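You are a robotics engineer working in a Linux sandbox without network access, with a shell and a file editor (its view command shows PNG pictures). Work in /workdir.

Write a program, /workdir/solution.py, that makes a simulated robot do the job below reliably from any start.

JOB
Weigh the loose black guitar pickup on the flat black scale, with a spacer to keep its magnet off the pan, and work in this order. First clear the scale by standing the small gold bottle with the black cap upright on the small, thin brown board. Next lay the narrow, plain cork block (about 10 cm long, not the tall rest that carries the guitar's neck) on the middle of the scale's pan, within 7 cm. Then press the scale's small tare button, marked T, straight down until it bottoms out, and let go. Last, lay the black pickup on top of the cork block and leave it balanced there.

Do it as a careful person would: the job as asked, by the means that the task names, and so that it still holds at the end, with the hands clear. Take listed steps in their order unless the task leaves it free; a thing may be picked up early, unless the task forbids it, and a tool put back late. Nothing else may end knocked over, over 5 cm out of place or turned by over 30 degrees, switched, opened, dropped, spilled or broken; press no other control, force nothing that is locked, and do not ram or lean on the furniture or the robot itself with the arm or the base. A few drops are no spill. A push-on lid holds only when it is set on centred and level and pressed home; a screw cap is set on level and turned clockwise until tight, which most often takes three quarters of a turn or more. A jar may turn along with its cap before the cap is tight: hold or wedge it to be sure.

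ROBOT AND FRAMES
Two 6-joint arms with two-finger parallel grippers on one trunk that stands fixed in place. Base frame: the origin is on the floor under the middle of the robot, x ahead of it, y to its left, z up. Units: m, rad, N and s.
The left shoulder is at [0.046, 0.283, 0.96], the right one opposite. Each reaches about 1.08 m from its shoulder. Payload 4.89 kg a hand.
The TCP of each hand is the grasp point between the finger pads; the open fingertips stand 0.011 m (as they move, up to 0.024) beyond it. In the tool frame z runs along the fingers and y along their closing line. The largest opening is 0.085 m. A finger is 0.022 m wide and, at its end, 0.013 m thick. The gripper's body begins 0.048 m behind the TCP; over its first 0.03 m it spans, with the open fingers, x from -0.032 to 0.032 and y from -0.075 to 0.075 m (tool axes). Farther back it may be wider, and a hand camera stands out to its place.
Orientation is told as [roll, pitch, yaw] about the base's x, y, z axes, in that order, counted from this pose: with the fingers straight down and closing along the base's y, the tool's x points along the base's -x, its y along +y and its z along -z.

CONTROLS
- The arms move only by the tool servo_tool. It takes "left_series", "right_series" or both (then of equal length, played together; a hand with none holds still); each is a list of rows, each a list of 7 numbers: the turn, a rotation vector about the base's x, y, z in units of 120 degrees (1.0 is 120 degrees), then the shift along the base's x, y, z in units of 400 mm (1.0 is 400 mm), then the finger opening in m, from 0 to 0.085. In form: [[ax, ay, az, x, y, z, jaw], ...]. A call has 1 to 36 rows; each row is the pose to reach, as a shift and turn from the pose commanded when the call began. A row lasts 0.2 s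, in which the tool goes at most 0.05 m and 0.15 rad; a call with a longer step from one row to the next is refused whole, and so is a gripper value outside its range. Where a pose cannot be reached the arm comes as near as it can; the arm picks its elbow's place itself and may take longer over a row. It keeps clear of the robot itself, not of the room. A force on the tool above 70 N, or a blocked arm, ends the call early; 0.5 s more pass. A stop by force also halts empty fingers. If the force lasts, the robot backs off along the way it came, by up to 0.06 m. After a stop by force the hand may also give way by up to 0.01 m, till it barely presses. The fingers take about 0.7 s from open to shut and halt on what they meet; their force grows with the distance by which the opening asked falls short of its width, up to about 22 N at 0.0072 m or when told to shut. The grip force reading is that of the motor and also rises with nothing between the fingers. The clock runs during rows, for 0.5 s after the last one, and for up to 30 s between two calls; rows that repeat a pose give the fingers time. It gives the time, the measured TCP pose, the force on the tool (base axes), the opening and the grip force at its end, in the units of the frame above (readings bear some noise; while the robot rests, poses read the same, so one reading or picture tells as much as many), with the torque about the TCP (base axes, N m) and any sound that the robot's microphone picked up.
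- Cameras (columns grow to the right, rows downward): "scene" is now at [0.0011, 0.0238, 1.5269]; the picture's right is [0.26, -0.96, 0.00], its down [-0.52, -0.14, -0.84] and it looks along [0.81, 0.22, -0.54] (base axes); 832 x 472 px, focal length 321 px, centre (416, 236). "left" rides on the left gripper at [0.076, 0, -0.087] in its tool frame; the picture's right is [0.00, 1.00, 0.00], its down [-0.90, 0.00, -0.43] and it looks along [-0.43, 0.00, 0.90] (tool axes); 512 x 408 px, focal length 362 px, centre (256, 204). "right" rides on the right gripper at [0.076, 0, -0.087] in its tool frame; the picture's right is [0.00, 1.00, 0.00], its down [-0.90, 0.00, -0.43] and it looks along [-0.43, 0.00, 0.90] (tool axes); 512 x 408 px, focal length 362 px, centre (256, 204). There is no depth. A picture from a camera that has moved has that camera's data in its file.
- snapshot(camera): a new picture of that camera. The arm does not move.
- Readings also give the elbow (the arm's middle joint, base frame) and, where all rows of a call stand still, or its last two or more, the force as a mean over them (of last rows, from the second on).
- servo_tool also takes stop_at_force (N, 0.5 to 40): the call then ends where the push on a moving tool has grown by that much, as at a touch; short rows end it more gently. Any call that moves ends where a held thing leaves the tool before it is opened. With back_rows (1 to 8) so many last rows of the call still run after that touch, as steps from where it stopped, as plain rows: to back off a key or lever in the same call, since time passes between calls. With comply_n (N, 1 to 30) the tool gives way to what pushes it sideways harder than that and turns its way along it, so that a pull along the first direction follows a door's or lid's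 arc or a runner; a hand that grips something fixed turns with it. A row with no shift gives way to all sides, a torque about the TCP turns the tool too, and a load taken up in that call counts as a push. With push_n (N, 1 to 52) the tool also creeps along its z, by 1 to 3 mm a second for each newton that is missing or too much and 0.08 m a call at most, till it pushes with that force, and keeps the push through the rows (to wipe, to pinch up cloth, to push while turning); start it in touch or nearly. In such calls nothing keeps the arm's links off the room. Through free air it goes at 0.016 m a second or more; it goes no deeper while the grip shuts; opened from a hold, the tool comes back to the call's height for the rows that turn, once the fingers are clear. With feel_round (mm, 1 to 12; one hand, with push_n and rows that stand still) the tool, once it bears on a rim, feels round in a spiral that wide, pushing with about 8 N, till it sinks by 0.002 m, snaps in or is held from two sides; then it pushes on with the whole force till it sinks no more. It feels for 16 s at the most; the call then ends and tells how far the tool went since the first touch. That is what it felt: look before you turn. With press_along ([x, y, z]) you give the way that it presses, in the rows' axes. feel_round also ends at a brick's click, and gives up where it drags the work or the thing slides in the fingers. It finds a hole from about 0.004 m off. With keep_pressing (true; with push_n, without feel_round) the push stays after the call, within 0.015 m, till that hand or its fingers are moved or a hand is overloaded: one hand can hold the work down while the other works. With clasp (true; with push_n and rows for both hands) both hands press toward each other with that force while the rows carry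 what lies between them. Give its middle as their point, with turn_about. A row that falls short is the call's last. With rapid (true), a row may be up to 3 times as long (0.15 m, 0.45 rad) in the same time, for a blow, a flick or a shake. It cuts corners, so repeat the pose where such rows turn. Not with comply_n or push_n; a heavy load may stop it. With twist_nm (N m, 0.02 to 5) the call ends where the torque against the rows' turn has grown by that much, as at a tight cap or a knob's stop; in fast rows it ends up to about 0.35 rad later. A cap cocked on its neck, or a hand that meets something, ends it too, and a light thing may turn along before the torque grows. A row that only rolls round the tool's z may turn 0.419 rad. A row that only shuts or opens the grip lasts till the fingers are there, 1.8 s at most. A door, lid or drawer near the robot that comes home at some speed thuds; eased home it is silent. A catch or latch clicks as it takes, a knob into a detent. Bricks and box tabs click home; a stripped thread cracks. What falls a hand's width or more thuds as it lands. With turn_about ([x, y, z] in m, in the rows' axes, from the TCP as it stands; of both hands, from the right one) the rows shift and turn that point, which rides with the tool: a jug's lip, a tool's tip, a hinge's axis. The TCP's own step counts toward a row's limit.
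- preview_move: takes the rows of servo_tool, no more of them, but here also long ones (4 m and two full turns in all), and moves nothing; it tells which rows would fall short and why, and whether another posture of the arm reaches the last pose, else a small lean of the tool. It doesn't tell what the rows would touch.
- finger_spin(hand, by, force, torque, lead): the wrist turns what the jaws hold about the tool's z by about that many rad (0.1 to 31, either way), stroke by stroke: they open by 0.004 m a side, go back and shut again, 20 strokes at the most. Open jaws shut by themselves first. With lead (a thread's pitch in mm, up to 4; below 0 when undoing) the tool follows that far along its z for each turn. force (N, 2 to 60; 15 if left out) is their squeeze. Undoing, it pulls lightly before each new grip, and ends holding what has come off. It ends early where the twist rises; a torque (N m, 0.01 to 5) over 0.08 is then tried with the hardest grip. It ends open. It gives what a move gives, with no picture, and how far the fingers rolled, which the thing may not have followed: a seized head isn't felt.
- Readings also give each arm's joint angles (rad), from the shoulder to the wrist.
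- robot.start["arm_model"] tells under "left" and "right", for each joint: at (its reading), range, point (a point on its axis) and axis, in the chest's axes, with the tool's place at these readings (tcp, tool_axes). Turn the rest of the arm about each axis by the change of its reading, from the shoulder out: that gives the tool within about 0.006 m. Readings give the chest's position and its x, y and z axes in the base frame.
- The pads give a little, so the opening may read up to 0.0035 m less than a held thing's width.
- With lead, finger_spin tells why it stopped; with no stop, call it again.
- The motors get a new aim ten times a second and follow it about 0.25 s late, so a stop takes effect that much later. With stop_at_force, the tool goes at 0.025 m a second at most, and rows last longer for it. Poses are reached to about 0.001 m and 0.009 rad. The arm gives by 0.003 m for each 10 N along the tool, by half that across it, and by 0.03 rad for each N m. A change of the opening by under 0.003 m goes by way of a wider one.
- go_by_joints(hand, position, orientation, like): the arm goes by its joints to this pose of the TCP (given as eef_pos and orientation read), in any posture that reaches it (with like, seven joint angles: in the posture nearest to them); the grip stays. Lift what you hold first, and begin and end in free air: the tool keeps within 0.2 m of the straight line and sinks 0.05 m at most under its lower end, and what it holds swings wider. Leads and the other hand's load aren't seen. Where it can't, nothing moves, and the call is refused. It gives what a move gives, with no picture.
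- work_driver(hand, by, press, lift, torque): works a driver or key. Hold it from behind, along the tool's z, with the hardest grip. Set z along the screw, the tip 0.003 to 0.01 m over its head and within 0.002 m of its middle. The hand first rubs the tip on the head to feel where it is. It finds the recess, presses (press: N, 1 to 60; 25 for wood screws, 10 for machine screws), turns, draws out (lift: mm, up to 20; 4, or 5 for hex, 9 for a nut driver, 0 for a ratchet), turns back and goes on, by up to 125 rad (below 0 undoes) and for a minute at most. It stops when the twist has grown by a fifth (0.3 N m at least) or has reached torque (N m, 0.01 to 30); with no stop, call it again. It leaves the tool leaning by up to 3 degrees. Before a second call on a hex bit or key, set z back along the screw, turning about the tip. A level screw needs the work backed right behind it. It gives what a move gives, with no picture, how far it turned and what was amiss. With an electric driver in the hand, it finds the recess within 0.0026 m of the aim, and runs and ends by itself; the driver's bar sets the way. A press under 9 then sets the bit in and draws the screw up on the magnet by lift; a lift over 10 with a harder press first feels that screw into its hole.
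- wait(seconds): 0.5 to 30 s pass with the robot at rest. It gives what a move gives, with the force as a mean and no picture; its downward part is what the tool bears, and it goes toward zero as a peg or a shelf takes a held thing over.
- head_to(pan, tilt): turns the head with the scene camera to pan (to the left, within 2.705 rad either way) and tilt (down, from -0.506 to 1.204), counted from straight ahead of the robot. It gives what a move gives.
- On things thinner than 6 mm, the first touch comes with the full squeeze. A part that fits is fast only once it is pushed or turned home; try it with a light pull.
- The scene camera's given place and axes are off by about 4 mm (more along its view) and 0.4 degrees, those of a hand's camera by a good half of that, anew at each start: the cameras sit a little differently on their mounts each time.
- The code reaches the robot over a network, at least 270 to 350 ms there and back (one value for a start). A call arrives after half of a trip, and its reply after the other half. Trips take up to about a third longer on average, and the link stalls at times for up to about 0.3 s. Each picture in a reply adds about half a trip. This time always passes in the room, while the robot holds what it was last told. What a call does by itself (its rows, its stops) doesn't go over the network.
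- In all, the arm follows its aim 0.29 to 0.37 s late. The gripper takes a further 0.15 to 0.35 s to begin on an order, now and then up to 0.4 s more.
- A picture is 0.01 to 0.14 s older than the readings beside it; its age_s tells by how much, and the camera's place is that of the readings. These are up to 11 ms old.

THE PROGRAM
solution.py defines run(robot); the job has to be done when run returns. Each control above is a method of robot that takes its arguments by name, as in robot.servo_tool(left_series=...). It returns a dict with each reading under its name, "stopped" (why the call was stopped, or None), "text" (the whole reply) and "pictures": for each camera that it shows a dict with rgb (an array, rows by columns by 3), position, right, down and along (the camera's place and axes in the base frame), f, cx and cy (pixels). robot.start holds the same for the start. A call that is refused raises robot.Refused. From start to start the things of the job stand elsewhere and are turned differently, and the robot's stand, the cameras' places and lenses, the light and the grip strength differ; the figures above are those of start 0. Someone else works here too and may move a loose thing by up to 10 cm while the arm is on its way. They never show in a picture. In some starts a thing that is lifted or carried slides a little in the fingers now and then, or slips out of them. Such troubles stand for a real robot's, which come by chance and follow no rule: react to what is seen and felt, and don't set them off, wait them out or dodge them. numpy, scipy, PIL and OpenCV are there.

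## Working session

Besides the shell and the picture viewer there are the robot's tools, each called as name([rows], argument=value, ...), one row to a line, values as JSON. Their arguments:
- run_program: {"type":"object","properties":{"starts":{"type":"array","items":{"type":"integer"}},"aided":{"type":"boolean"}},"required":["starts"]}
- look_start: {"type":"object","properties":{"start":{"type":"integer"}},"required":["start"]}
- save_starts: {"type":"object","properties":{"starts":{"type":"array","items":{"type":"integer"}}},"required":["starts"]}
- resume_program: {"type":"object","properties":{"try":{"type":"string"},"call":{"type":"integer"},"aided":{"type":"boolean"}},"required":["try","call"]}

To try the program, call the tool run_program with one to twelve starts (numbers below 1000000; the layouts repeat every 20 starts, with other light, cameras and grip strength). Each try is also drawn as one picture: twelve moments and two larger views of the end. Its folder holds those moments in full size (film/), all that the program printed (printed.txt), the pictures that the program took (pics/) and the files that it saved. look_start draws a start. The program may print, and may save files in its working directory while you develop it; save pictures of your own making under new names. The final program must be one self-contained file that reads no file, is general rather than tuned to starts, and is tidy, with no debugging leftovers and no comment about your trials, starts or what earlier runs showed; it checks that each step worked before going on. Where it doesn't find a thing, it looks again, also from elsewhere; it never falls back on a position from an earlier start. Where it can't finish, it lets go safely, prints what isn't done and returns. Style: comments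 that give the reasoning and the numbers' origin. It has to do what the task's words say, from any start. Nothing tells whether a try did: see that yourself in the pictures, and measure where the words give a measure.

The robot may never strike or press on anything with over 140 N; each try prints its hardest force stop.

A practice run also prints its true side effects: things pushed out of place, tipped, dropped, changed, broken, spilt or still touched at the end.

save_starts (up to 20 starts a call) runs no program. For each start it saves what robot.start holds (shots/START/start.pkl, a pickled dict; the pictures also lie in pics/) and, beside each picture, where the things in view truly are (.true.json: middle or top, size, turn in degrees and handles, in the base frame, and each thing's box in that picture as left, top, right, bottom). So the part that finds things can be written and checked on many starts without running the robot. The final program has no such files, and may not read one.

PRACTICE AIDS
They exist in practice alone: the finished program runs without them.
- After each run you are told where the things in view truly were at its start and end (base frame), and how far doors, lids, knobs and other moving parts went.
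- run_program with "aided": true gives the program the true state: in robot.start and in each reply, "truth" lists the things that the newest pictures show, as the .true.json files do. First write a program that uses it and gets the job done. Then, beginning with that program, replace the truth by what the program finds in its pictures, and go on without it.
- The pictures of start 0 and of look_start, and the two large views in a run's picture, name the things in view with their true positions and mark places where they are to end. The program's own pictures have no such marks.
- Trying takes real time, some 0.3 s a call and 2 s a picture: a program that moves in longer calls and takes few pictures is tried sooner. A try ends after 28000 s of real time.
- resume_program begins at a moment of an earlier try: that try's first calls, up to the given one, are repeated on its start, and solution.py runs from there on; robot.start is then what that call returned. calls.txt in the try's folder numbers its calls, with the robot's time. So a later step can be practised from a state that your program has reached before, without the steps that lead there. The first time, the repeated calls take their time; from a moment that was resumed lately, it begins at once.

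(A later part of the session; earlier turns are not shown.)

run_program(starts=[0,1,2,3,4,5,6,7,8,9,10,11], aided=true)

```text
start 0: the program ran to its end; ended at 118 s after 61 calls; force stops 0; side effects: none; picture: runs/003_start0/film.png
truly, at the start (base frame, m): gold touch-up bottle middle [0.778, 0.0, 0.909], turned -90.0 degrees; fibreboard offcut middle [0.802, 0.328, 0.863], turned -73.0 degrees; cork block middle [0.675, 0.21, 0.879], turned 85.0 degrees; parts scale pan top [0.778, 0.0, 0.878], turned -90.0 degrees; parts scale tare button middle [0.674, -0.055, 0.879], slid to -0.0 (shut 0.0, open 0.002); black spare pickup middle [0.822, -0.212, 0.87], turned 142.0 degrees; gold touch-up bottle cap middle [0.778, 0.0, 0.94], turned -90.0 degrees
truly, at the end (base frame, m): gold touch-up bottle middle [0.802, 0.328, 0.897], turned -72.0 degrees; fibreboard offcut middle [0.802, 0.328, 0.863], turned -73.0 degrees; cork block middle [0.776, 0.0, 0.897], turned 0.0 degrees; parts scale tare button middle [0.674, -0.055, 0.879], slid to -0.0 (shut 0.0, open 0.002); black spare pickup middle [0.776, 0.005, 0.926], turned 180.0 degrees; gold touch-up bottle cap middle [0.802, 0.328, 0.928], turned -72.0 degrees
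truly, parts that move: parts scale tare button slides from 0 (shut) to 2 (open) mm: -0 at the start, -0 to 1.6 on the way, -0 at the end; pickup selector switch turns from -22 (shut) to 22 (open) degrees: -0 at the start, -0 to -0 on the way, -0 at the end; bass thumbwheel turns from 0 (shut) to 360 (open) degrees: 0 at the start, 0 to 0 on the way, 0 at the end; tailpiece turns from 0 (shut) to 110 (open) degrees: -0 at the start, -0 to -0 on the way, -0 at the end; top tool chest drawer slides from 0 (shut) to 375 (open) mm: 0 at the start, 0 to 0 on the way, 0 at the end; second tool chest drawer slides from 0 (shut) to 375 (open) mm: 0 at the start, 0 to 0 on the way, 0 at the end
003, 0.9658] [-0.002, -0.178, -0.002] F [-1.0, -0.6, -0.6] w 0.06  
   cork release right 76.9 6 [0.7573, 0.0011, 1.0599] [0.002, -0.002, 0.384] F [0.1, 0.3, 0.3] w 0.0852  
cork placed [-0.002  0.     0.   ]
   tare right 79.1 4 [0.6755, -0.0265, 1.0301] [0.001, 0.002, 0.007] F [0.1, -0.4, 0.0] w 0.0852  
   tare before right 82.0 4 [0.6733, -0.0526, 0.9175] [0.0, -0.002, -0.004] F [1.3, -0.6, -1.1] w 0.0001  
   tare before right 85.3 14 [0.6735, -0.0558, 0.9027] [0.0, -0.002, -0.004] F [-0.5, 0.0, 2.1] w 0.0001 stopped in row 13 (right hand): the force on the tool changed by as mu ['heard: click']
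{'name': 'parts scale tare button', 'centre': [0.674, -0.055, 0.877], 'handles': [[0.674, -0.055, 0.879]], 'moves': 'slides', 'axis': [0.0, 0.0, -1.0], 'now': 0.0016, 'shut_open': [0.0, 0.002]}
   tare before right 86.7 2 [0.673, -0.0546, 0.9303] [0.0, 0.003, 0.005] F [-0.7, 0.0, 0.6] w 0.0001  
   tare before right 88.5 4 [0.6755, -0.0265, 1.0308] [0.0, -0.003, -0.003] F [-0.2, 0.1, -0.3] w 0.0846  
pickup plan right [ 0.819 -0.216  0.887 -0.663  0.   ] [ 0.776  0.     0.943 -0.     0.   ] 0.0707
   to pickup right 91.4 7 [0.8173, -0.2147, 1.0284] [-0.002, 0.006, -0.665] F [-0.1, -0.3, -0.2] w 0.0846  
   pickup hover right 93.7 4 [0.8175, -0.2166, 0.9178] [0.003, 0.0, -0.663] F [0.2, 0.7, 0.0] w 0.0706  
   pickup pre right 96.6 5 [0.8201, -0.2146, 0.8869] [-0.002, -0.007, -0.665] F [-0.7, 0.7, -0.9] w 0.0706  
   pickup at right 99.6 2 [0.8201, -0.2147, 0.8871] [-0.002, -0.007, -0.665] F [0.0, -0.1, -0.4] w 0.0408  
   pickup carry right 104.0 17 [0.7785, -0.0006, 0.9627] [0.002, 0.007, 0.004] F [0.3, 0.2, -2.1] w 0.0408  
      truth pickup [ 0.778 -0.001  0.944] -180.0 5
   pickup over right 106.5 6 [0.7765, 0.0002, 0.946] [-0.007, -0.005, 0.004] F [-0.2, 0.3, 0.6] w 0.0408 stopped in row 5 (right hand): the force on the tool changed by as muc 
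      truth pickup [0.776 0.    0.928] -180.0 4
   pickup release right 108.2 2 [0.7766, 0.0002, 0.9461] [-0.005, -0.004, 0.003] F [0.3, 0.1, -0.7] w 0.0472  
   pickup release right 110.0 2 [0.7765, 0.0002, 0.9461] [-0.005, -0.004, 0.003] F [0.0, -0.3, 0.5] w 0.0651  
   pickup release right 111.9 5 [0.7762, 0.0003, 1.0051] [0.001, -0.002, 0.003] F [0.5, 0.0, 0.4] w 0.0651  
   pickup release right 113.7 4 [0.7561, 0.0009, 1.0596] [0.004, 0.0, 0.368] F [-0.6, -0.5, 0.3] w 0.0854  
pickup placed [0. 0. 0.]
   pickup after right 118.3 16 [0.4994, -0.501, 1.1505] [-0.005, 0.003, 0.002] F [-0.1, -0.5, 0.3] w 0.0854

start 1: the program ran to its end; ended at 124 s after 61 calls; force stops 0; side effects: none; picture: runs/003_start1/film.png
truly, at the start (base frame, m): gold touch-up bottle middle [0.778, 0.0, 0.909], turned -90.0 degrees; fibreboard offcut middle [0.727, 0.471, 0.863], turned -111.0 degrees; cork block middle [0.754, 0.245, 0.879], turned 84.0 degrees; parts scale pan top [0.778, 0.0, 0.878], turned -90.0 degrees; parts scale tare button middle [0.674, -0.055, 0.879], slid to -0.0 (shut 0.0, open 0.002); black spare pickup middle [0.767, -0.159, 0.87], turned -149.0 degrees; gold touch-up bottle cap middle [0.778, 0.0, 0.94], turned -90.0 degrees; parts scale middle [0.76, 0.0, 0.869], turned -90.0 degrees
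truly, at the end (base frame, m): gold touch-up bottle middle [0.726, 0.471, 0.897], turned -60.0 degrees; fibreboard offcut middle [0.727, 0.471, 0.863], turned -111.0 degrees; cork block middle [0.778, -0.001, 0.897], turned 0.0 degrees; parts scale pan top [0.778, 0.0, 0.878], turned -90.0 degrees; parts scale tare button middle [0.674, -0.055, 0.879], slid to -0.0 (shut 0.0, open 0.002); black spare pickup middle [0.777, 0.006, 0.926], turned 180.0 degrees; gold touch-up bottle cap middle [0.726, 0.471, 0.928], turned -60.0 degrees
truly, parts that move: parts scale tare button slides from 0 (shut) to 2 (open) mm: -0 at the start, -0 to 1.6 on the way, -0 at the end; pickup selector switch turns from -22 (shut) to 22 (open) degrees: -0 at the start, -0 to -0 on the way, -0 at the end; bass thumbwheel turns from 0 (shut) to 360 (open) degrees: 0 at the start, 0 to 0 on the way, 0 at the end; tailpiece turns from 0 (shut) to 110 (open) degrees: -0 at the start, -0 to -0 on the way, -0 at the end; top tool chest drawer slides from 0 (shut) to 375 (open) mm: 0 at the start, 0 to 0 on the way, 0 at the end; neck volume knob turns from 0 (shut) to 300 (open) degrees: 0 at the start, 0 to 0 on the way, 0 at the end; second tool chest drawer slides from 0 (shut) to 375 (open) mm: 0 at the start, 0 to 0 on the way, 0 at the end
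 6 [0.7577, -0.0024, 1.0605] [-0.005, 0.005, -0.361] F [0.4, -0.3, -0.5] w 0.0851  
cork placed [0. 0. 0.]
   cork after left 80.6 16 [0.5018, 0.4991, 1.1515] [0.003, -0.002, -0.005] F [-0.6, -0.1, -0.1] w 0.0851  
   tare right 84.3 14 [0.672, -0.0248, 1.0325] [-0.002, 0.0, 0.0] F [-0.3, 0.7, -0.9] w 0.0852  
   tare before right 87.3 4 [0.6733, -0.0526, 0.9143] [0.002, 0.004, 0.0] F [0.3, -0.1, -0.6] w 0.0001  
   tare before right 90.3 12 [0.6763, -0.0567, 0.9029] [0.001, -0.003, 0.0] F [-0.4, 0.8, 2.3] w 0.0001 stopped in row 11 (right hand): the force on the tool changed by as mu ['heard: click']
{'name': 'parts scale tare button', 'centre': [0.674, -0.055, 0.877], 'handles': [[0.674, -0.055, 0.879]], 'moves': 'slides', 'axis': [0.0, 0.0, -1.0], 'now': 0.0016, 'shut_open': [0.0, 0.002]}
   tare before right 91.7 2 [0.6734, -0.0538, 0.9306] [0.001, -0.003, 0.0] F [-0.8, -1.4, -0.6] w 0.0001  
   tare before right 93.5 4 [0.6754, -0.0258, 1.0318] [-0.003, 0.002, -0.002] F [0.1, -0.8, -0.1] w 0.0848  
pickup plan right [ 0.77  -0.163  0.887  0.541  0.   ] [ 0.778  0.     0.943 -0.     0.   ] 0.0707
   to pickup right 96.3 6 [0.7699, -0.165, 1.0239] [0.002, 0.0, 0.545] F [0.3, 0.1, -0.9] w 0.0848  
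   pickup hover right 98.6 4 [0.7682, -0.161, 0.9224] [0.002, 0.0, 0.545] F [-1.8, 0.0, -0.3] w 0.0707  
   pickup pre right 101.8 5 [0.7706, -0.1637, 0.8847] [0.0, 0.0, 0.536] F [-0.1, 0.2, -1.0] w 0.0707  
   pickup at right 105.0 2 [0.7706, -0.1638, 0.8848] [-0.003, 0.0, 0.536] F [-0.1, 0.9, 1.2] w 0.0408  
   pickup carry right 108.8 14 [0.7767, -0.0017, 0.9628] [0.002, 0.002, -0.002] F [0.5, -0.5, -2.2] w 0.0408  
      truth pickup [ 0.776 -0.002  0.948] 180.0 0
   pickup over right 111.6 6 [0.7781, 0.0011, 0.9408] [0.002, 0.0, -0.002] F [0.2, -0.6, 0.9] w 0.0408 stopped in row 6 (right hand): the force on the tool changed by as muc 
      truth pickup [0.777 0.001 0.926] 180.0 0
   pickup release right 113.3 2 [0.7781, 0.0011, 0.9408] [0.002, 0.0, -0.002] F [-0.3, -0.3, -0.6] w 0.0468  
   pickup release right 115.1 2 [0.7781, 0.0011, 0.9408] [0.002, 0.0, -0.002] F [0.3, -0.3, -0.2] w 0.0649  
   pickup release right 117.1 5 [0.7783, 0.0033, 1.0012] [0.002, 0.0, -0.002] F [0.4, -0.7, 0.1] w 0.0649  
   pickup release right 119.1 5 [0.7585, -0.0021, 1.0596] [-0.002, 0.004, 0.372] F [0.5, 0.0, 0.3] w 0.0852  
pickup placed [-0.001  0.002  0.   ]
   pickup after right 123.8 16 [0.4996, -0.5002, 1.1481] [0.005, -0.002, -0.002] F [-0.2, -1.1, 0.4] w 0.0852

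start 2: the program ran to its end; ended at 121 s after 62 calls; force stops 0; side effects: none; picture: runs/003_start2/film.png
truly, at the start (base frame, m): gold touch-up bottle middle [0.778, -0.1, 0.909], turned -90.0 degrees; fibreboard offcut middle [0.728, 0.48, 0.863], turned 31.0 degrees; cork block middle [0.789, 0.073, 0.879], turned -86.0 degrees; parts scale pan top [0.778, -0.1, 0.878], turned -90.0 degrees; parts scale tare button middle [0.674, -0.155, 0.879], slid to -0.0 (shut 0.0, open 0.002); black spare pickup middle [0.735, -0.292, 0.87], turned -151.0 degrees; gold touch-up bottle cap middle [0.778, -0.1, 0.94], turned -90.0 degrees; parts scale middle [0.76, -0.1, 0.869], turned -90.0 degrees
truly, at the end (base frame, m): gold touch-up bottle middle [0.728, 0.48, 0.897], turned -60.0 degrees; fibreboard offcut middle [0.728, 0.48, 0.863], turned 31.0 degrees; cork block middle [0.778, -0.1, 0.897], turned 180.0 degrees; parts scale tare button middle [0.674, -0.155, 0.879], slid to -0.0 (shut 0.0, open 0.002); black spare pickup middle [0.779, -0.095, 0.926], turned -180.0 degrees; gold touch-up bottle cap middle [0.728, 0.48, 0.928], turned -60.0 degrees
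truly, parts that move: parts scale tare button slides from 0 (shut) to 2 (open) mm: -0 at the start, -0 to 1.5 on the way, -0 at the end; pickup selector switch turns from -22 (shut) to 22 (open) degrees: -0 at the start, -0 to -0 on the way, -0 at the end; tailpiece turns from 0 (shut) to 110 (open) degrees: -0 at the start, -0 to -0 on the way, -0 at the end; bass thumbwheel turns from 0 (shut) to 360 (open) degrees: 0 at the start, 0 to 0 on the way, 0 at the end; top tool chest drawer slides from 0 (shut) to 375 (open) mm: 0 at the start, 0 to 0 on the way, 0 at the end; neck volume knob turns from 0 (shut) to 300 (open) degrees: 0 at the start, 0 to 0 on the way, 0 at the end; second tool chest drawer slides from 0 (shut) to 375 (open) mm: 0 at the start, 0 to 0 on the way, 0 at the end
7, -0.0997, 0.9669] [-0.003, -0.175, 0.0] F [0.2, 0.7, 0.3] w 0.0595  
   cork release right 80.8 5 [0.7585, -0.0997, 1.0596] [0.0, 0.002, 0.258] F [-0.1, 0.7, 0.6] w 0.0853  
cork placed [0. 0. 0.]
   tare right 83.1 4 [0.6747, -0.1253, 1.0319] [0.002, 0.002, 0.0] F [-0.1, 0.4, 0.2] w 0.0853  
   tare before right 85.4 4 [0.6731, -0.1562, 0.9165] [0.005, -0.003, 0.002] F [0.6, 0.2, 0.1] w 0.0001  
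   tare before right 88.5 13 [0.674, -0.1541, 0.9027] [-0.007, 0.002, 0.002] F [-0.7, -0.7, 2.0] w 0.0001 stopped in row 12 (right hand): the force on the tool changed by as mu ['heard: click']
{'name': 'parts scale tare button', 'centre': [0.674, -0.155, 0.878], 'handles': [[0.674, -0.155, 0.879]], 'moves': 'slides', 'axis': [0.0, 0.0, -1.0], 'now': 0.0015, 'shut_open': [0.0, 0.002]}
   tare before right 90.0 2 [0.674, -0.1544, 0.9302] [0.002, 0.004, 0.002] F [0.6, -0.1, 0.2] w 0.0001  
   tare before right 91.7 4 [0.6734, -0.126, 1.0315] [0.002, -0.002, 0.0] F [-1.0, 0.0, -0.8] w 0.0849  
pickup plan right [ 0.737 -0.296  0.887  0.506  0.   ] [ 0.778 -0.1    0.943 -0.     0.   ] 0.0707
   to pickup right 94.5 6 [0.7371, -0.2973, 1.0254] [0.0, -0.004, 0.507] F [-0.5, 1.3, 0.1] w 0.0849  
   pickup hover right 96.8 4 [0.7386, -0.2965, 0.9212] [0.0, -0.004, 0.507] F [-1.4, 0.4, -0.2] w 0.0714  
   pickup pre right 99.9 5 [0.7363, -0.2963, 0.8862] [0.002, 0.005, 0.506] F [-0.2, -0.4, -0.2] w 0.0714  
   pickup at right 103.1 2 [0.7364, -0.2962, 0.8863] [0.0, 0.007, 0.506] F [-0.5, -0.3, -0.9] w 0.0409  
   pickup carry right 107.3 16 [0.7779, -0.0986, 0.9625] [-0.002, -0.003, -0.002] F [0.5, 0.4, -1.2] w 0.0409  
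      truth pickup [ 0.779 -0.099  0.946] -180.0 1
   pickup over right 109.8 6 [0.7781, -0.0997, 0.9425] [-0.002, -0.001, -0.002] F [0.6, 0.6, 1.3] w 0.0409 stopped in row 6 (right hand): the force on the tool changed by as muc 
      truth pickup [ 0.779 -0.1    0.926] -180.0 0
   pickup release right 111.4 2 [0.778, -0.0996, 0.9425] [-0.002, -0.001, -0.002] F [0.0, 0.2, 0.5] w 0.0468  
   pickup release right 113.2 2 [0.778, -0.0996, 0.9425] [-0.002, -0.001, -0.002] F [0.1, 0.7, 0.5] w 0.0648  
   pickup release right 115.3 5 [0.7784, -0.0996, 1.003] [-0.002, -0.001, -0.002] F [-0.3, -0.8, 0.0] w 0.0648  
   pickup release right 117.0 4 [0.7583, -0.0997, 1.0597] [-0.002, -0.003, 0.25] F [1.2, 0.1, -1.2] w 0.085  
pickup placed [0.001 0.    0.   ]
   pickup after right 121.3 14 [0.4983, -0.4999, 1.1484] [0.005, 0.0, -0.002] F [-0.2, 0.0, 0.3] w 0.085

start 3: the program ran to its end; ended at 100 s after 50 calls; force stops 0; side effects: none; picture: runs/003_start3/film.png
truly, at the start (base frame, m): gold touch-up bottle middle [0.778, -0.05, 0.909], turned -90.0 degrees; fibreboard offcut middle [0.678, 0.397, 0.863], turned -139.0 degrees; cork block middle [0.665, 0.107, 0.879], turned -168.0 degrees; parts scale pan top [0.778, -0.05, 0.878], turned -90.0 degrees; parts scale tare button middle [0.674, -0.105, 0.879], slid to -0.0 (shut 0.0, open 0.002); black spare pickup middle [0.707, -0.308, 0.87], turned 84.0 degrees; gold touch-up bottle cap middle [0.778, -0.05, 0.94], turned -90.0 degrees
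truly, at the end (base frame, m): gold touch-up bottle middle [0.679, 0.398, 0.897], turned -75.0 degrees; fibreboard offcut middle [0.678, 0.397, 0.863], turned -139.0 degrees; cork block middle [0.731, 0.082, 0.879], turned -168.0 degrees; parts scale pan top [0.778, -0.05, 0.878], turned -90.0 degrees; black spare pickup middle [0.732, 0.077, 0.908], turned 12.0 degrees; gold touch-up bottle cap middle [0.679, 0.398, 0.928], turned -75.0 degrees
truly, parts that move: parts scale tare button slides from 0 (shut) to 2 (open) mm: -0 at the start, -0 to 1.6 on the way, -0 at the end; pickup selector switch turns from -22 (shut) to 22 (open) degrees: -0 at the start, -0 to -0 on the way, -0 at the end; bass thumbwheel turns from 0 (shut) to 360 (open) degrees: 0 at the start, 0 to 0 on the way, 0 at the end; tailpiece turns from 0 (shut) to 110 (open) degrees: -0 at the start, -0 to -0 on the way, -0 at the end; top tool chest drawer slides from 0 (shut) to 375 (open) mm: 0 at the start, 0 to 0 on the way, 0 at the end; second tool chest drawer slides from 0 (shut) to 375 (open) mm: 0 at the start, 0 to 0 on the way, 0 at the end; third tool chest drawer slides from 0 (shut) to 375 (open) mm: 0 at the start, 0 to 0 on the way, 0 at the end
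18 [0.6643, 0.1069, 1.0254] [-0.004, 0.005, 0.206] F [0.9, 1.4, -0.4] w 0.0853  
   cork hover right 55.8 4 [0.6657, 0.1067, 0.9387] [0.003, -0.005, 0.213] F [0.4, -0.6, -0.6] w 0.0661  
      truth cork [0.731 0.082 0.879] -168.0 0
no plan
   tare right 58.9 8 [0.6746, -0.0741, 1.0325] [-0.002, -0.002, 0.005] F [-0.6, -0.4, 0.1] w 0.0851  
   tare before right 61.1 4 [0.6744, -0.1056, 0.9164] [0.004, 0.007, -0.005] F [0.2, -0.8, 0.4] w 0.0  
   tare before right 64.2 13 [0.6732, -0.1052, 0.9028] [-0.007, -0.002, -0.005] F [0.5, -1.1, 2.7] w 0.0 stopped in row 11 (right hand): the force on the tool changed by as mu ['heard: click']
{'name': 'parts scale tare button', 'centre': [0.674, -0.105, 0.877], 'handles': [[0.674, -0.105, 0.879]], 'moves': 'slides', 'axis': [0.0, 0.0, -1.0], 'now': 0.0016, 'shut_open': [0.0, 0.002]}
   tare before right 65.6 2 [0.6734, -0.1042, 0.9295] [0.002, -0.002, 0.003] F [-0.2, 0.1, 1.1] w 0.0  
   tare before right 67.3 4 [0.6741, -0.0749, 1.0315] [0.004, -0.002, 0.003] F [-0.7, 0.0, 0.0] w 0.0852  
pickup plan right [ 0.702 -0.307  0.887  1.466  0.   ] [0.731 0.082 0.925 0.209 0.   ] 0.0707
   to pickup right 71.5 13 [0.7022, -0.3086, 1.0265] [0.002, 0.0, 1.468] F [-0.1, 1.3, 0.6] w 0.0852  
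   pickup hover right 73.6 4 [0.7022, -0.307, 0.9198] [-0.004, 0.002, 1.466] F [-0.1, -0.7, 0.1] w 0.0711  
   pickup pre right 76.5 5 [0.7021, -0.3081, 0.8873] [-0.004, 0.002, 1.466] F [0.0, -0.1, -0.7] w 0.0711  
   pickup at right 78.9 2 [0.702, -0.3081, 0.8877] [-0.002, 0.002, 1.466] F [0.4, 0.2, 0.4] w 0.0408  
   pickup carry right 85.4 28 [0.7309, 0.0825, 0.9433] [0.002, 0.002, 0.206] F [0.1, 0.2, -1.9] w 0.0408  
      truth pickup [0.731 0.083 0.926] 12.0 0
   pickup over right 87.9 6 [0.7309, 0.0815, 0.9258] [0.002, 0.002, 0.206] F [-0.4, 0.1, 1.3] w 0.0408 stopped in row 5 (right hand): the force on the tool changed by as muc 
      truth pickup [0.731 0.082 0.908] 12.0 0
   pickup release right 89.6 2 [0.7309, 0.0815, 0.9258] [0.002, 0.002, 0.206] F [0.2, -0.4, 0.7] w 0.0468  
   pickup release right 91.3 2 [0.7308, 0.0815, 0.9259] [-0.002, -0.007, 0.206] F [0.5, 0.4, 0.1] w 0.0647  
   pickup release right 93.3 5 [0.7318, 0.0821, 0.9855] [0.002, 0.0, 0.206] F [-0.3, -0.4, -0.3] w 0.0647  
   pickup release right 95.0 4 [0.711, 0.0819, 1.0602] [0.004, -0.005, 0.48] F [-1.4, 0.5, 0.2] w 0.085  
pickup placed [-0. -0.  0.]
   pickup after right 100.0 17 [0.4993, -0.4998, 1.1499] [-0.002, 0.0, 0.004] F [-0.3, 0.0, 0.2] w 0.085

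start 4: the program ran to its end; ended at 129 s after 62 calls; force stops 0; side effects: none; picture: runs/003_start4/film.png
truly, at the start (base frame, m): gold touch-up bottle middle [0.778, -0.05, 0.909], turned -90.0 degrees; fibreboard offcut middle [0.72, 0.499, 0.863], turned 180.0 degrees; cork block middle [0.742, 0.327, 0.879], turned -120.0 degrees; parts scale pan top [0.778, -0.05, 0.878], turned -90.0 degrees; parts scale tare button middle [0.674, -0.105, 0.879], slid to -0.0 (shut 0.0, open 0.002); black spare pickup middle [0.703, -0.372, 0.87], turned -156.0 degrees; gold touch-up bottle cap middle [0.778, -0.05, 0.94], turned -90.0 degrees; parts scale middle [0.76, -0.05, 0.869], turned -90.0 degrees
truly, at the end (base frame, m): gold touch-up bottle middle [0.722, 0.499, 0.897], turned -60.0 degrees; fibreboard offcut middle [0.72, 0.499, 0.863], turned 180.0 degrees; cork block middle [0.78, -0.051, 0.897], turned -180.0 degrees; parts scale pan top [0.778, -0.05, 0.878], turned -90.0 degrees; parts scale tare button middle [0.674, -0.105, 0.879], slid to -0.0 (shut 0.0, open 0.002); black spare pickup middle [0.781, -0.046, 0.926], turned 180.0 degrees; gold touch-up bottle cap middle [0.722, 0.499, 0.928], turned -60.0 degrees
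truly, parts that move: parts scale tare button slides from 0 (shut) to 2 (open) mm: -0 at the start, -0 to 1.6 on the way, -0 at the end; pickup selector switch turns from -22 (shut) to 22 (open) degrees: -0 at the start, -0 to -0 on the way, -0 at the end; bass thumbwheel turns from 0 (shut) to 360 (open) degrees: 0 at the start, 0 to 0 on the way, 0 at the end; tailpiece turns from 0 (shut) to 110 (open) degrees: -0 at the start, -0 to -0 on the way, -0 at the end; top tool chest drawer slides from 0 (shut) to 375 (open) mm: 0 at the start, 0 to 0 on the way, 0 at the end; second tool chest drawer slides from 0 (shut) to 375 (open) mm: 0 at the start, 0 to 0 on the way, 0 at the end; heat dial turns from 0 (shut) to 180 (open) degrees: 0 at the start, 0 to 0 on the way, 0 at the end; third tool chest drawer slides from 0 (shut) to 375 (open) mm: 0 at the start, 0 to 0 on the way, 0 at the end
0.7447, -0.0436, 1.0609] [-0.005, -0.006, -0.421] F [0.1, -0.1, 0.4] w 0.0852  
cork placed [ 0.002 -0.001  0.   ]
   cork after left 83.0 17 [0.4993, 0.4995, 1.1508] [0.0, 0.005, -0.006] F [-0.6, -0.1, -0.9] w 0.0852  
   tare right 86.6 13 [0.6735, -0.0741, 1.0309] [-0.002, 0.002, 0.0] F [-0.1, 0.4, -0.3] w 0.0847  
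   tare before right 89.5 4 [0.6756, -0.1068, 0.9178] [0.003, -0.002, 0.0] F [0.2, 0.5, -0.4] w 0.0001  
   tare before right 92.8 14 [0.674, -0.1048, 0.9027] [-0.005, -0.003, 0.0] F [0.9, -0.2, 2.8] w 0.0001 stopped in row 12 (right hand): the force on the tool changed by as mu ['heard: click']
{'name': 'parts scale tare button', 'centre': [0.674, -0.105, 0.877], 'handles': [[0.674, -0.105, 0.879]], 'moves': 'slides', 'axis': [0.0, 0.0, -1.0], 'now': 0.0016, 'shut_open': [0.0, 0.002]}
   tare before right 94.2 2 [0.6728, -0.1049, 0.9306] [0.002, 0.005, 0.0] F [-0.4, 0.2, 0.2] w 0.0001  
   tare before right 96.0 4 [0.676, -0.0754, 1.0304] [0.004, -0.005, 0.0] F [-0.3, 0.3, 0.2] w 0.0851  
pickup plan right [ 0.705 -0.377  0.887  0.419  0.   ] [ 0.78  -0.051  0.943  0.     0.   ] 0.0707
   to pickup right 99.5 9 [0.7053, -0.3767, 1.0276] [0.0, -0.003, 0.419] F [0.5, 0.4, 0.1] w 0.0851  
   pickup hover right 101.8 4 [0.7032, -0.3768, 0.9205] [-0.007, 0.009, 0.421] F [0.5, -0.1, 0.4] w 0.0712  
   pickup pre right 105.1 5 [0.7052, -0.3771, 0.886] [-0.002, -0.002, 0.421] F [-1.1, -0.1, -0.4] w 0.0712  
   pickup at right 108.2 2 [0.7053, -0.377, 0.8863] [0.002, -0.004, 0.421] F [0.9, -0.5, 0.0] w 0.0407  
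   pickup carry right 114.3 25 [0.7789, -0.0502, 0.961] [0.003, 0.001, -0.002] F [0.3, -0.1, -1.5] w 0.0407  
      truth pickup [ 0.779 -0.05   0.945] 180.0 0
   pickup over right 117.0 6 [0.781, -0.051, 0.9422] [0.003, 0.0, -0.002] F [-0.2, 0.5, -0.1] w 0.0407 stopped in row 6 (right hand): the force on the tool changed by as muc 
      truth pickup [ 0.781 -0.051  0.926] 180.0 0
   pickup release right 118.8 2 [0.781, -0.051, 0.9422] [0.003, 0.0, -0.002] F [0.0, -1.1, 0.2] w 0.0466  
   pickup release right 120.7 2 [0.781, -0.0509, 0.9423] [0.003, 0.0, -0.002] F [-0.1, 0.3, 0.7] w 0.0644  
   pickup release right 122.7 5 [0.7803, -0.0505, 1.0009] [0.003, 0.0, -0.002] F [-0.4, -0.2, -0.3] w 0.0644  
   pickup release right 124.5 4 [0.76, -0.052, 1.0604] [-0.004, 0.0, 0.307] F [0.8, -0.3, 0.1] w 0.085  
pickup placed [0.001 0.    0.   ]
   pickup after right 129.2 15 [0.5011, -0.4994, 1.151] [0.002, -0.001, 0.004] F [0.2, 0.8, 0.2] w 0.085

start 5: the program ran to its end; ended at 122 s after 61 calls; force stops 0; side effects: none; picture: runs/003_start5/film.png
truly, at the start (base frame, m): gold touch-up bottle middle [0.728, -0.05, 0.909], turned -90.0 degrees; fibreboard offcut middle [0.637, 0.359, 0.863], turned -14.0 degrees; cork block middle [0.743, 0.085, 0.879], turned 161.0 degrees; parts scale pan top [0.728, -0.05, 0.878], turned -90.0 degrees; parts scale tare button middle [0.624, -0.105, 0.879], slid to -0.0 (shut 0.0, open 0.002); black spare pickup middle [0.767, -0.239, 0.87], turned -28.0 degrees; gold touch-up bottle cap middle [0.728, -0.05, 0.94], turned -90.0 degrees; parts scale middle [0.71, -0.05, 0.869], turned -90.0 degrees; green battery middle [0.86, 0.015, 0.887], turned -90.0 degrees
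truly, at the end (base frame, m): gold touch-up bottle middle [0.639, 0.36, 0.897], turned -73.0 degrees; fibreboard offcut middle [0.637, 0.359, 0.863], turned -14.0 degrees; cork block middle [0.729, -0.05, 0.897], turned -180.0 degrees; parts scale pan top [0.728, -0.05, 0.878], turned -90.0 degrees; parts scale tare button middle [0.624, -0.105, 0.879], slid to -0.0 (shut 0.0, open 0.002); black spare pickup middle [0.726, -0.056, 0.926], turned 0.0 degrees; gold touch-up bottle cap middle [0.639, 0.36, 0.928], turned -73.0 degrees
truly, parts that move: parts scale tare button slides from 0 (shut) to 2 (open) mm: -0 at the start, -0 to 1.6 on the way, -0 at the end; pickup selector switch turns from -22 (shut) to 22 (open) degrees: -0 at the start, -0 to -0 on the way, -0 at the end; bass thumbwheel turns from 0 (shut) to 360 (open) degrees: 0 at the start, 0 to 0 on the way, 0 at the end; tailpiece turns from 0 (shut) to 110 (open) degrees: -0 at the start, -0 to -0 on the way, -0 at the end; top tool chest drawer slides from 0 (shut) to 375 (open) mm: 0 at the start, 0 to 0 on the way, 0 at the end; neck volume knob turns from 0 (shut) to 300 (open) degrees: 0 at the start, 0 to 0 on the way, 0 at the end; neck tone knob turns from 0 (shut) to 300 (open) degrees: 0 at the start, 0 to 0 on the way, 0 at the end; second tool chest drawer slides from 0 (shut) to 375 (open) mm: 0 at the start, 0 to 0 on the way, 0 at the end
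.7087, -0.0511, 1.0598] [0.002, -0.002, -0.452] F [-0.2, -0.3, -0.9] w 0.0852  
cork placed [ 0.001 -0.001  0.   ]
   cork after left 78.3 16 [0.5009, 0.5031, 1.1519] [-0.007, 0.0, 0.004] F [-0.7, -0.3, -0.9] w 0.0852  
   tare right 81.9 13 [0.6212, -0.0742, 1.0318] [0.0, 0.0, 0.0] F [-0.1, 0.4, -0.6] w 0.0853  
   tare before right 84.9 4 [0.6263, -0.1065, 0.9177] [0.002, 0.0, 0.0] F [0.5, 0.8, 1.3] w 0.0001  
   tare before right 88.1 14 [0.6258, -0.1047, 0.9027] [0.002, 0.0, 0.0] F [0.2, 0.2, 1.5] w 0.0001 stopped in row 11 (right hand): the force on the tool changed by as mu ['heard: click']
{'name': 'parts scale tare button', 'centre': [0.624, -0.105, 0.877], 'handles': [[0.624, -0.105, 0.879]], 'moves': 'slides', 'axis': [0.0, 0.0, -1.0], 'now': 0.0016, 'shut_open': [0.0, 0.002]}
   tare before right 89.5 2 [0.6237, -0.1052, 0.9321] [-0.007, -0.002, 0.0] F [-0.4, 0.3, -0.3] w 0.0001  
   tare before right 91.3 4 [0.6229, -0.0737, 1.0306] [0.0, 0.001, 0.0] F [0.3, 0.1, 0.1] w 0.0853  
pickup plan right [ 0.769 -0.235  0.887 -0.489  0.   ] [ 0.729 -0.051  0.943  0.     0.   ] 0.0707
   to pickup right 94.4 7 [0.7703, -0.2358, 1.0248] [0.001, 0.002, -0.487] F [0.7, 0.1, 0.6] w 0.0853  
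   pickup hover right 96.8 4 [0.7686, -0.233, 0.9191] [0.001, 0.0, -0.487] F [0.0, 0.2, 0.3] w 0.0716  
   pickup pre right 99.8 5 [0.7701, -0.2368, 0.8887] [0.001, 0.0, -0.487] F [-0.3, 0.1, 0.1] w 0.0716  
   pickup at right 103.0 2 [0.7701, -0.2367, 0.8888] [0.002, 0.0, -0.49] F [-0.1, 0.0, 0.0] w 0.0408  
   pickup carry right 107.0 15 [0.7306, -0.0498, 0.9635] [-0.003, -0.002, -0.002] F [-0.4, 0.6, -1.1] w 0.0408  
      truth pickup [ 0.729 -0.05   0.945] 0.0 0
   pickup over right 109.6 6 [0.7283, -0.0513, 0.9448] [-0.003, -0.002, -0.004] F [-0.1, 0.1, 2.2] w 0.0408 stopped in row 5 (right hand): the force on the tool changed by as muc 
      truth pickup [ 0.727 -0.051  0.926] 0.0 0
   pickup release right 111.4 2 [0.7282, -0.0513, 0.9448] [-0.003, -0.002, -0.004] F [0.0, 0.1, 0.0] w 0.047  
   pickup release right 113.2 2 [0.7282, -0.0513, 0.9448] [-0.003, -0.002, -0.004] F [1.1, -0.7, 0.0] w 0.0649  
   pickup release right 115.3 5 [0.7268, -0.0516, 1.0046] [0.005, 0.0, -0.003] F [-0.1, 0.1, -0.4] w 0.0649  
   pickup release right 117.0 4 [0.7084, -0.0517, 1.0615] [-0.002, -0.004, 0.328] F [-1.2, -0.4, 0.2] w 0.0849  
pickup placed [-0.003 -0.001  0.   ]
   pickup after right 121.4 14 [0.5013, -0.4955, 1.1507] [0.0, 0.005, 0.002] F [-0.2, 0.4, 0.3] w 0.0849

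start 6: the program ran to its end; ended at 142 s after 74 calls; force stops 0; side effects: none; picture: runs/003_start6/film.png
truly, at the start (base frame, m): gold touch-up bottle middle [0.778, -0.1, 0.909], turned -90.0 degrees; fibreboard offcut middle [0.816, 0.501, 0.863], turned 175.0 degrees; cork block middle [0.839, 0.051, 0.879], turned -118.0 degrees; parts scale pan top [0.778, -0.1, 0.878], turned -90.0 degrees; parts scale tare button middle [0.674, -0.155, 0.879], slid to -0.0 (shut 0.0, open 0.002); black spare pickup middle [0.71, -0.42, 0.87], turned -37.0 degrees; gold touch-up bottle cap middle [0.778, -0.1, 0.94], turned -90.0 degrees; parts scale middle [0.76, -0.1, 0.869], turned -90.0 degrees
truly, at the end (base frame, m): gold touch-up bottle middle [0.819, 0.501, 0.897], turned -57.0 degrees; fibreboard offcut middle [0.816, 0.501, 0.863], turned 175.0 degrees; cork block middle [0.779, -0.1, 0.897], turned -180.0 degrees; black spare pickup middle [0.779, -0.104, 0.926], turned 0.0 degrees; gold touch-up bottle cap middle [0.819, 0.501, 0.928], turned -57.0 degrees
truly, parts that move: parts scale tare button slides from 0 (shut) to 2 (open) mm: -0 at the start, -0 to 1.6 on the way, -0 at the end; pickup selector switch turns from -22 (shut) to 22 (open) degrees: -0 at the start, -0 to -0 on the way, -0 at the end; tailpiece turns from 0 (shut) to 110 (open) degrees: -0 at the start, -0 to -0 on the way, -0 at the end; bass thumbwheel turns from 0 (shut) to 360 (open) degrees: 0 at the start, 0 to 0 on the way, 0 at the end; top tool chest drawer slides from 0 (shut) to 375 (open) mm: 0 at the start, 0 to 0 on the way, 0 at the end; second tool chest drawer slides from 0 (shut) to 375 (open) mm: 0 at the start, 0 to 0 on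 the way, 0 at the end; third tool chest drawer slides from 0 (shut) to 375 (open) mm: 0 at the start, 0 to 0 on the way, 0 at the end
 [0.7, -0.1, 0.2] w 0.0853  
pickup plan right [ 0.713 -0.416  0.887 -0.646  0.   ] [ 0.779 -0.1    0.943 -0.     0.   ] 0.0707
   to pickup right 96.3 9 [0.7093, -0.4157, 1.0244] [-0.002, 0.002, -0.648] F [0.7, 0.3, -0.7] w 0.0853  
   pickup hover right 98.6 4 [0.7147, -0.4172, 0.9207] [0.0, -0.004, -0.648] F [-0.1, -0.1, 0.2] w 0.0712  
   pickup pre right 101.8 5 [0.7132, -0.4151, 0.8877] [0.0, -0.003, -0.639] F [1.7, 1.0, 0.4] w 0.0712  
   pickup at right 104.3 2 [0.7132, -0.4153, 0.8879] [0.0, -0.003, -0.639] F [0.4, -0.3, 0.6] w 0.0409  
   pickup carry right 108.4 24 [0.7527, -0.2271, 0.9223] [-0.002, 0.002, -0.253] F [0.2, -0.7, 0.2] w 0.0001 stopped in row 16 (right hand): the held thing left the tool; the comm 
      truth pickup [ 0.744 -0.28   0.87 ] -21.0 0
DROPPED pickup
   pickup over right 110.8 4 [0.752, -0.2272, 1.0032] [-0.002, 0.0, -0.255] F [-0.4, 0.6, 0.2] w 0.0001  
   pickup over right 112.5 4 [0.7321, -0.2282, 1.08] [0.0, -0.004, -0.004] F [-0.5, 0.5, -0.1] w 0.0851  
pickup plan right [ 0.744 -0.28   0.887 -0.367  0.   ] [ 0.779 -0.1    0.943 -0.     0.   ] 0.0707
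   to pickup right 115.1 4 [0.7441, -0.2801, 1.0263] [0.002, 0.005, -0.365] F [0.3, -0.1, 0.0] w 0.0851  
   pickup hover right 117.4 4 [0.7458, -0.2798, 0.9181] [0.0, 0.005, -0.363] F [1.0, -0.7, 0.8] w 0.0708  
   pickup pre right 120.4 5 [0.7432, -0.2796, 0.8884] [0.003, -0.004, -0.372] F [0.0, 0.0, 0.0] w 0.0708  
   pickup at right 123.7 2 [0.7432, -0.2796, 0.8886] [0.002, -0.004, -0.372] F [-0.3, -0.1, 2.9] w 0.0406  
   pickup carry right 127.8 15 [0.7778, -0.1019, 0.9621] [-0.003, 0.002, 0.002] F [0.1, 0.3, -0.1] w 0.0406  
      truth pickup [ 0.779 -0.102  0.944] 0.0 0
   pickup over right 130.4 6 [0.7788, -0.0988, 0.9448] [-0.002, 0.0, 0.002] F [-0.7, 0.2, 0.3] w 0.0406 stopped in row 5 (right hand): the force on the tool changed by as muc 
      truth pickup [ 0.779 -0.099  0.926] 0.0 0
   pickup release right 132.2 2 [0.7786, -0.1001, 0.9447] [-0.002, -0.002, 0.0] F [-1.0, 1.0, 0.5] w 0.0473  
   pickup release right 134.0 2 [0.7786, -0.1001, 0.9446] [-0.002, -0.002, 0.0] F [-0.4, -1.5, -0.3] w 0.0654  
   pickup release right 136.0 5 [0.779, -0.0996, 1.0043] [-0.002, -0.002, 0.0] F [-0.1, 0.4, 0.7] w 0.0654  
   pickup release right 137.8 4 [0.7602, -0.0997, 1.061] [0.002, 0.002, 0.249] F [0.3, 0.0, -0.7] w 0.0851  
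pickup placed [0.    0.001 0.   ]
   pickup after right 142.1 14 [0.4986, -0.5006, 1.1491] [0.002, -0.003, 0.0] F [0.8, 0.1, 0.4] w 0.0851

start 7: the program ran to its end; ended at 140 s after 73 calls; force stops 0; side effects: none; picture: runs/003_start7/film.png
truly, at the start (base frame, m): gold touch-up bottle middle [0.778, -0.05, 0.909], turned -90.0 degrees; fibreboard offcut middle [0.813, 0.265, 0.863], turned -120.0 degrees; cork block middle [0.67, 0.11, 0.879], turned 121.0 degrees; parts scale pan top [0.778, -0.05, 0.878], turned -90.0 degrees; parts scale tare button middle [0.674, -0.105, 0.879], slid to -0.0 (shut 0.0, open 0.002); black spare pickup middle [0.771, -0.437, 0.87], turned -177.0 degrees; gold touch-up bottle cap middle [0.778, -0.05, 0.94], turned -90.0 degrees; parts scale middle [0.76, -0.05, 0.869], turned -90.0 degrees
truly, at the end (base frame, m): gold touch-up bottle middle [0.812, 0.264, 0.897], turned -73.0 degrees; fibreboard offcut middle [0.813, 0.265, 0.863], turned -120.0 degrees; cork block middle [0.777, -0.05, 0.897], turned -180.0 degrees; parts scale pan top [0.778, -0.05, 0.878], turned -90.0 degrees; parts scale tare button middle [0.674, -0.105, 0.879], slid to -0.0 (shut 0.0, open 0.002); black spare pickup middle [0.777, -0.045, 0.926], turned -180.0 degrees; gold touch-up bottle cap middle [0.812, 0.264, 0.928], turned -73.0 degrees
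truly, parts that move: parts scale tare button slides from 0 (shut) to 2 (open) mm: -0 at the start, -0 to 1.6 on the way, -0 at the end; pickup selector switch turns from -22 (shut) to 22 (open) degrees: -0 at the start, -0 to -0 on the way, -0 at the end; bass thumbwheel turns from 0 (shut) to 360 (open) degrees: 0 at the start, 0 to 0 on the way, 0 at the end; tailpiece turns from 0 (shut) to 110 (open) degrees: -0 at the start, -0 to -0 on the way, -0 at the end; top tool chest drawer slides from 0 (shut) to 375 (open) mm: 0 at the start, 0 to 0 on the way, 0 at the end; neck volume knob turns from 0 (shut) to 300 (open) degrees: 0 at the start, 0 to 0 on the way, 0 at the end; second tool chest drawer slides from 0 (shut) to 375 (open) mm: 0 at the start, 0 to 0 on the way, 0 at the end; heat dial turns from 0 (shut) to 180 (open) degrees: 0 at the start, 0 to 0 on the way, 0 at the end
03] [0.003, 0.0, 0.0] F [0.0, 0.7, -0.4] w 0.0847  
pickup plan right [ 0.771 -0.442  0.887  0.052  0.   ] [ 0.777 -0.05   0.943 -0.     0.   ] 0.0707
   to pickup right 93.3 11 [0.7728, -0.4456, 1.0313] [-0.002, 0.0, 0.053] F [-0.9, 0.2, -0.6] w 0.0847  
   pickup hover right 95.7 4 [0.7703, -0.4392, 0.9151] [-0.003, 0.0, 0.053] F [-0.4, -0.5, -0.3] w 0.0708  
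   pickup pre right 98.5 4 [0.7706, -0.442, 0.8876] [0.005, 0.0, 0.052] F [0.1, -0.7, 0.0] w 0.0708  
   pickup at right 101.6 2 [0.7706, -0.4419, 0.8877] [0.005, 0.0, 0.052] F [1.0, 0.1, 0.0] w 0.0407  
   pickup carry right 104.9 28 [0.774, -0.2996, 0.9055] [0.002, 0.002, 0.033] F [0.4, -0.6, 0.2] w 0.0001 stopped in row 12 (right hand): the held thing left the tool; the comm 
      truth pickup [ 0.772 -0.361  0.87 ] -178.0 0
DROPPED pickup
   pickup over right 107.3 4 [0.7755, -0.3004, 0.985] [0.0, 0.0, 0.033] F [0.5, 1.0, 0.1] w 0.0001  
   pickup over right 109.0 4 [0.7558, -0.3005, 1.0795] [0.0, 0.002, 0.004] F [-0.5, -0.7, 0.6] w 0.0853  
pickup plan right [ 0.772 -0.361  0.887  0.035  0.   ] [ 0.777 -0.05   0.943 -0.     0.   ] 0.0707
   to pickup right 111.4 4 [0.7727, -0.3604, 1.0277] [-0.003, 0.0, 0.031] F [-0.2, 0.0, -0.2] w 0.0853  
   pickup hover right 113.8 4 [0.7706, -0.3599, 0.9196] [-0.003, 0.0, 0.031] F [0.0, -0.1, 0.0] w 0.0712  
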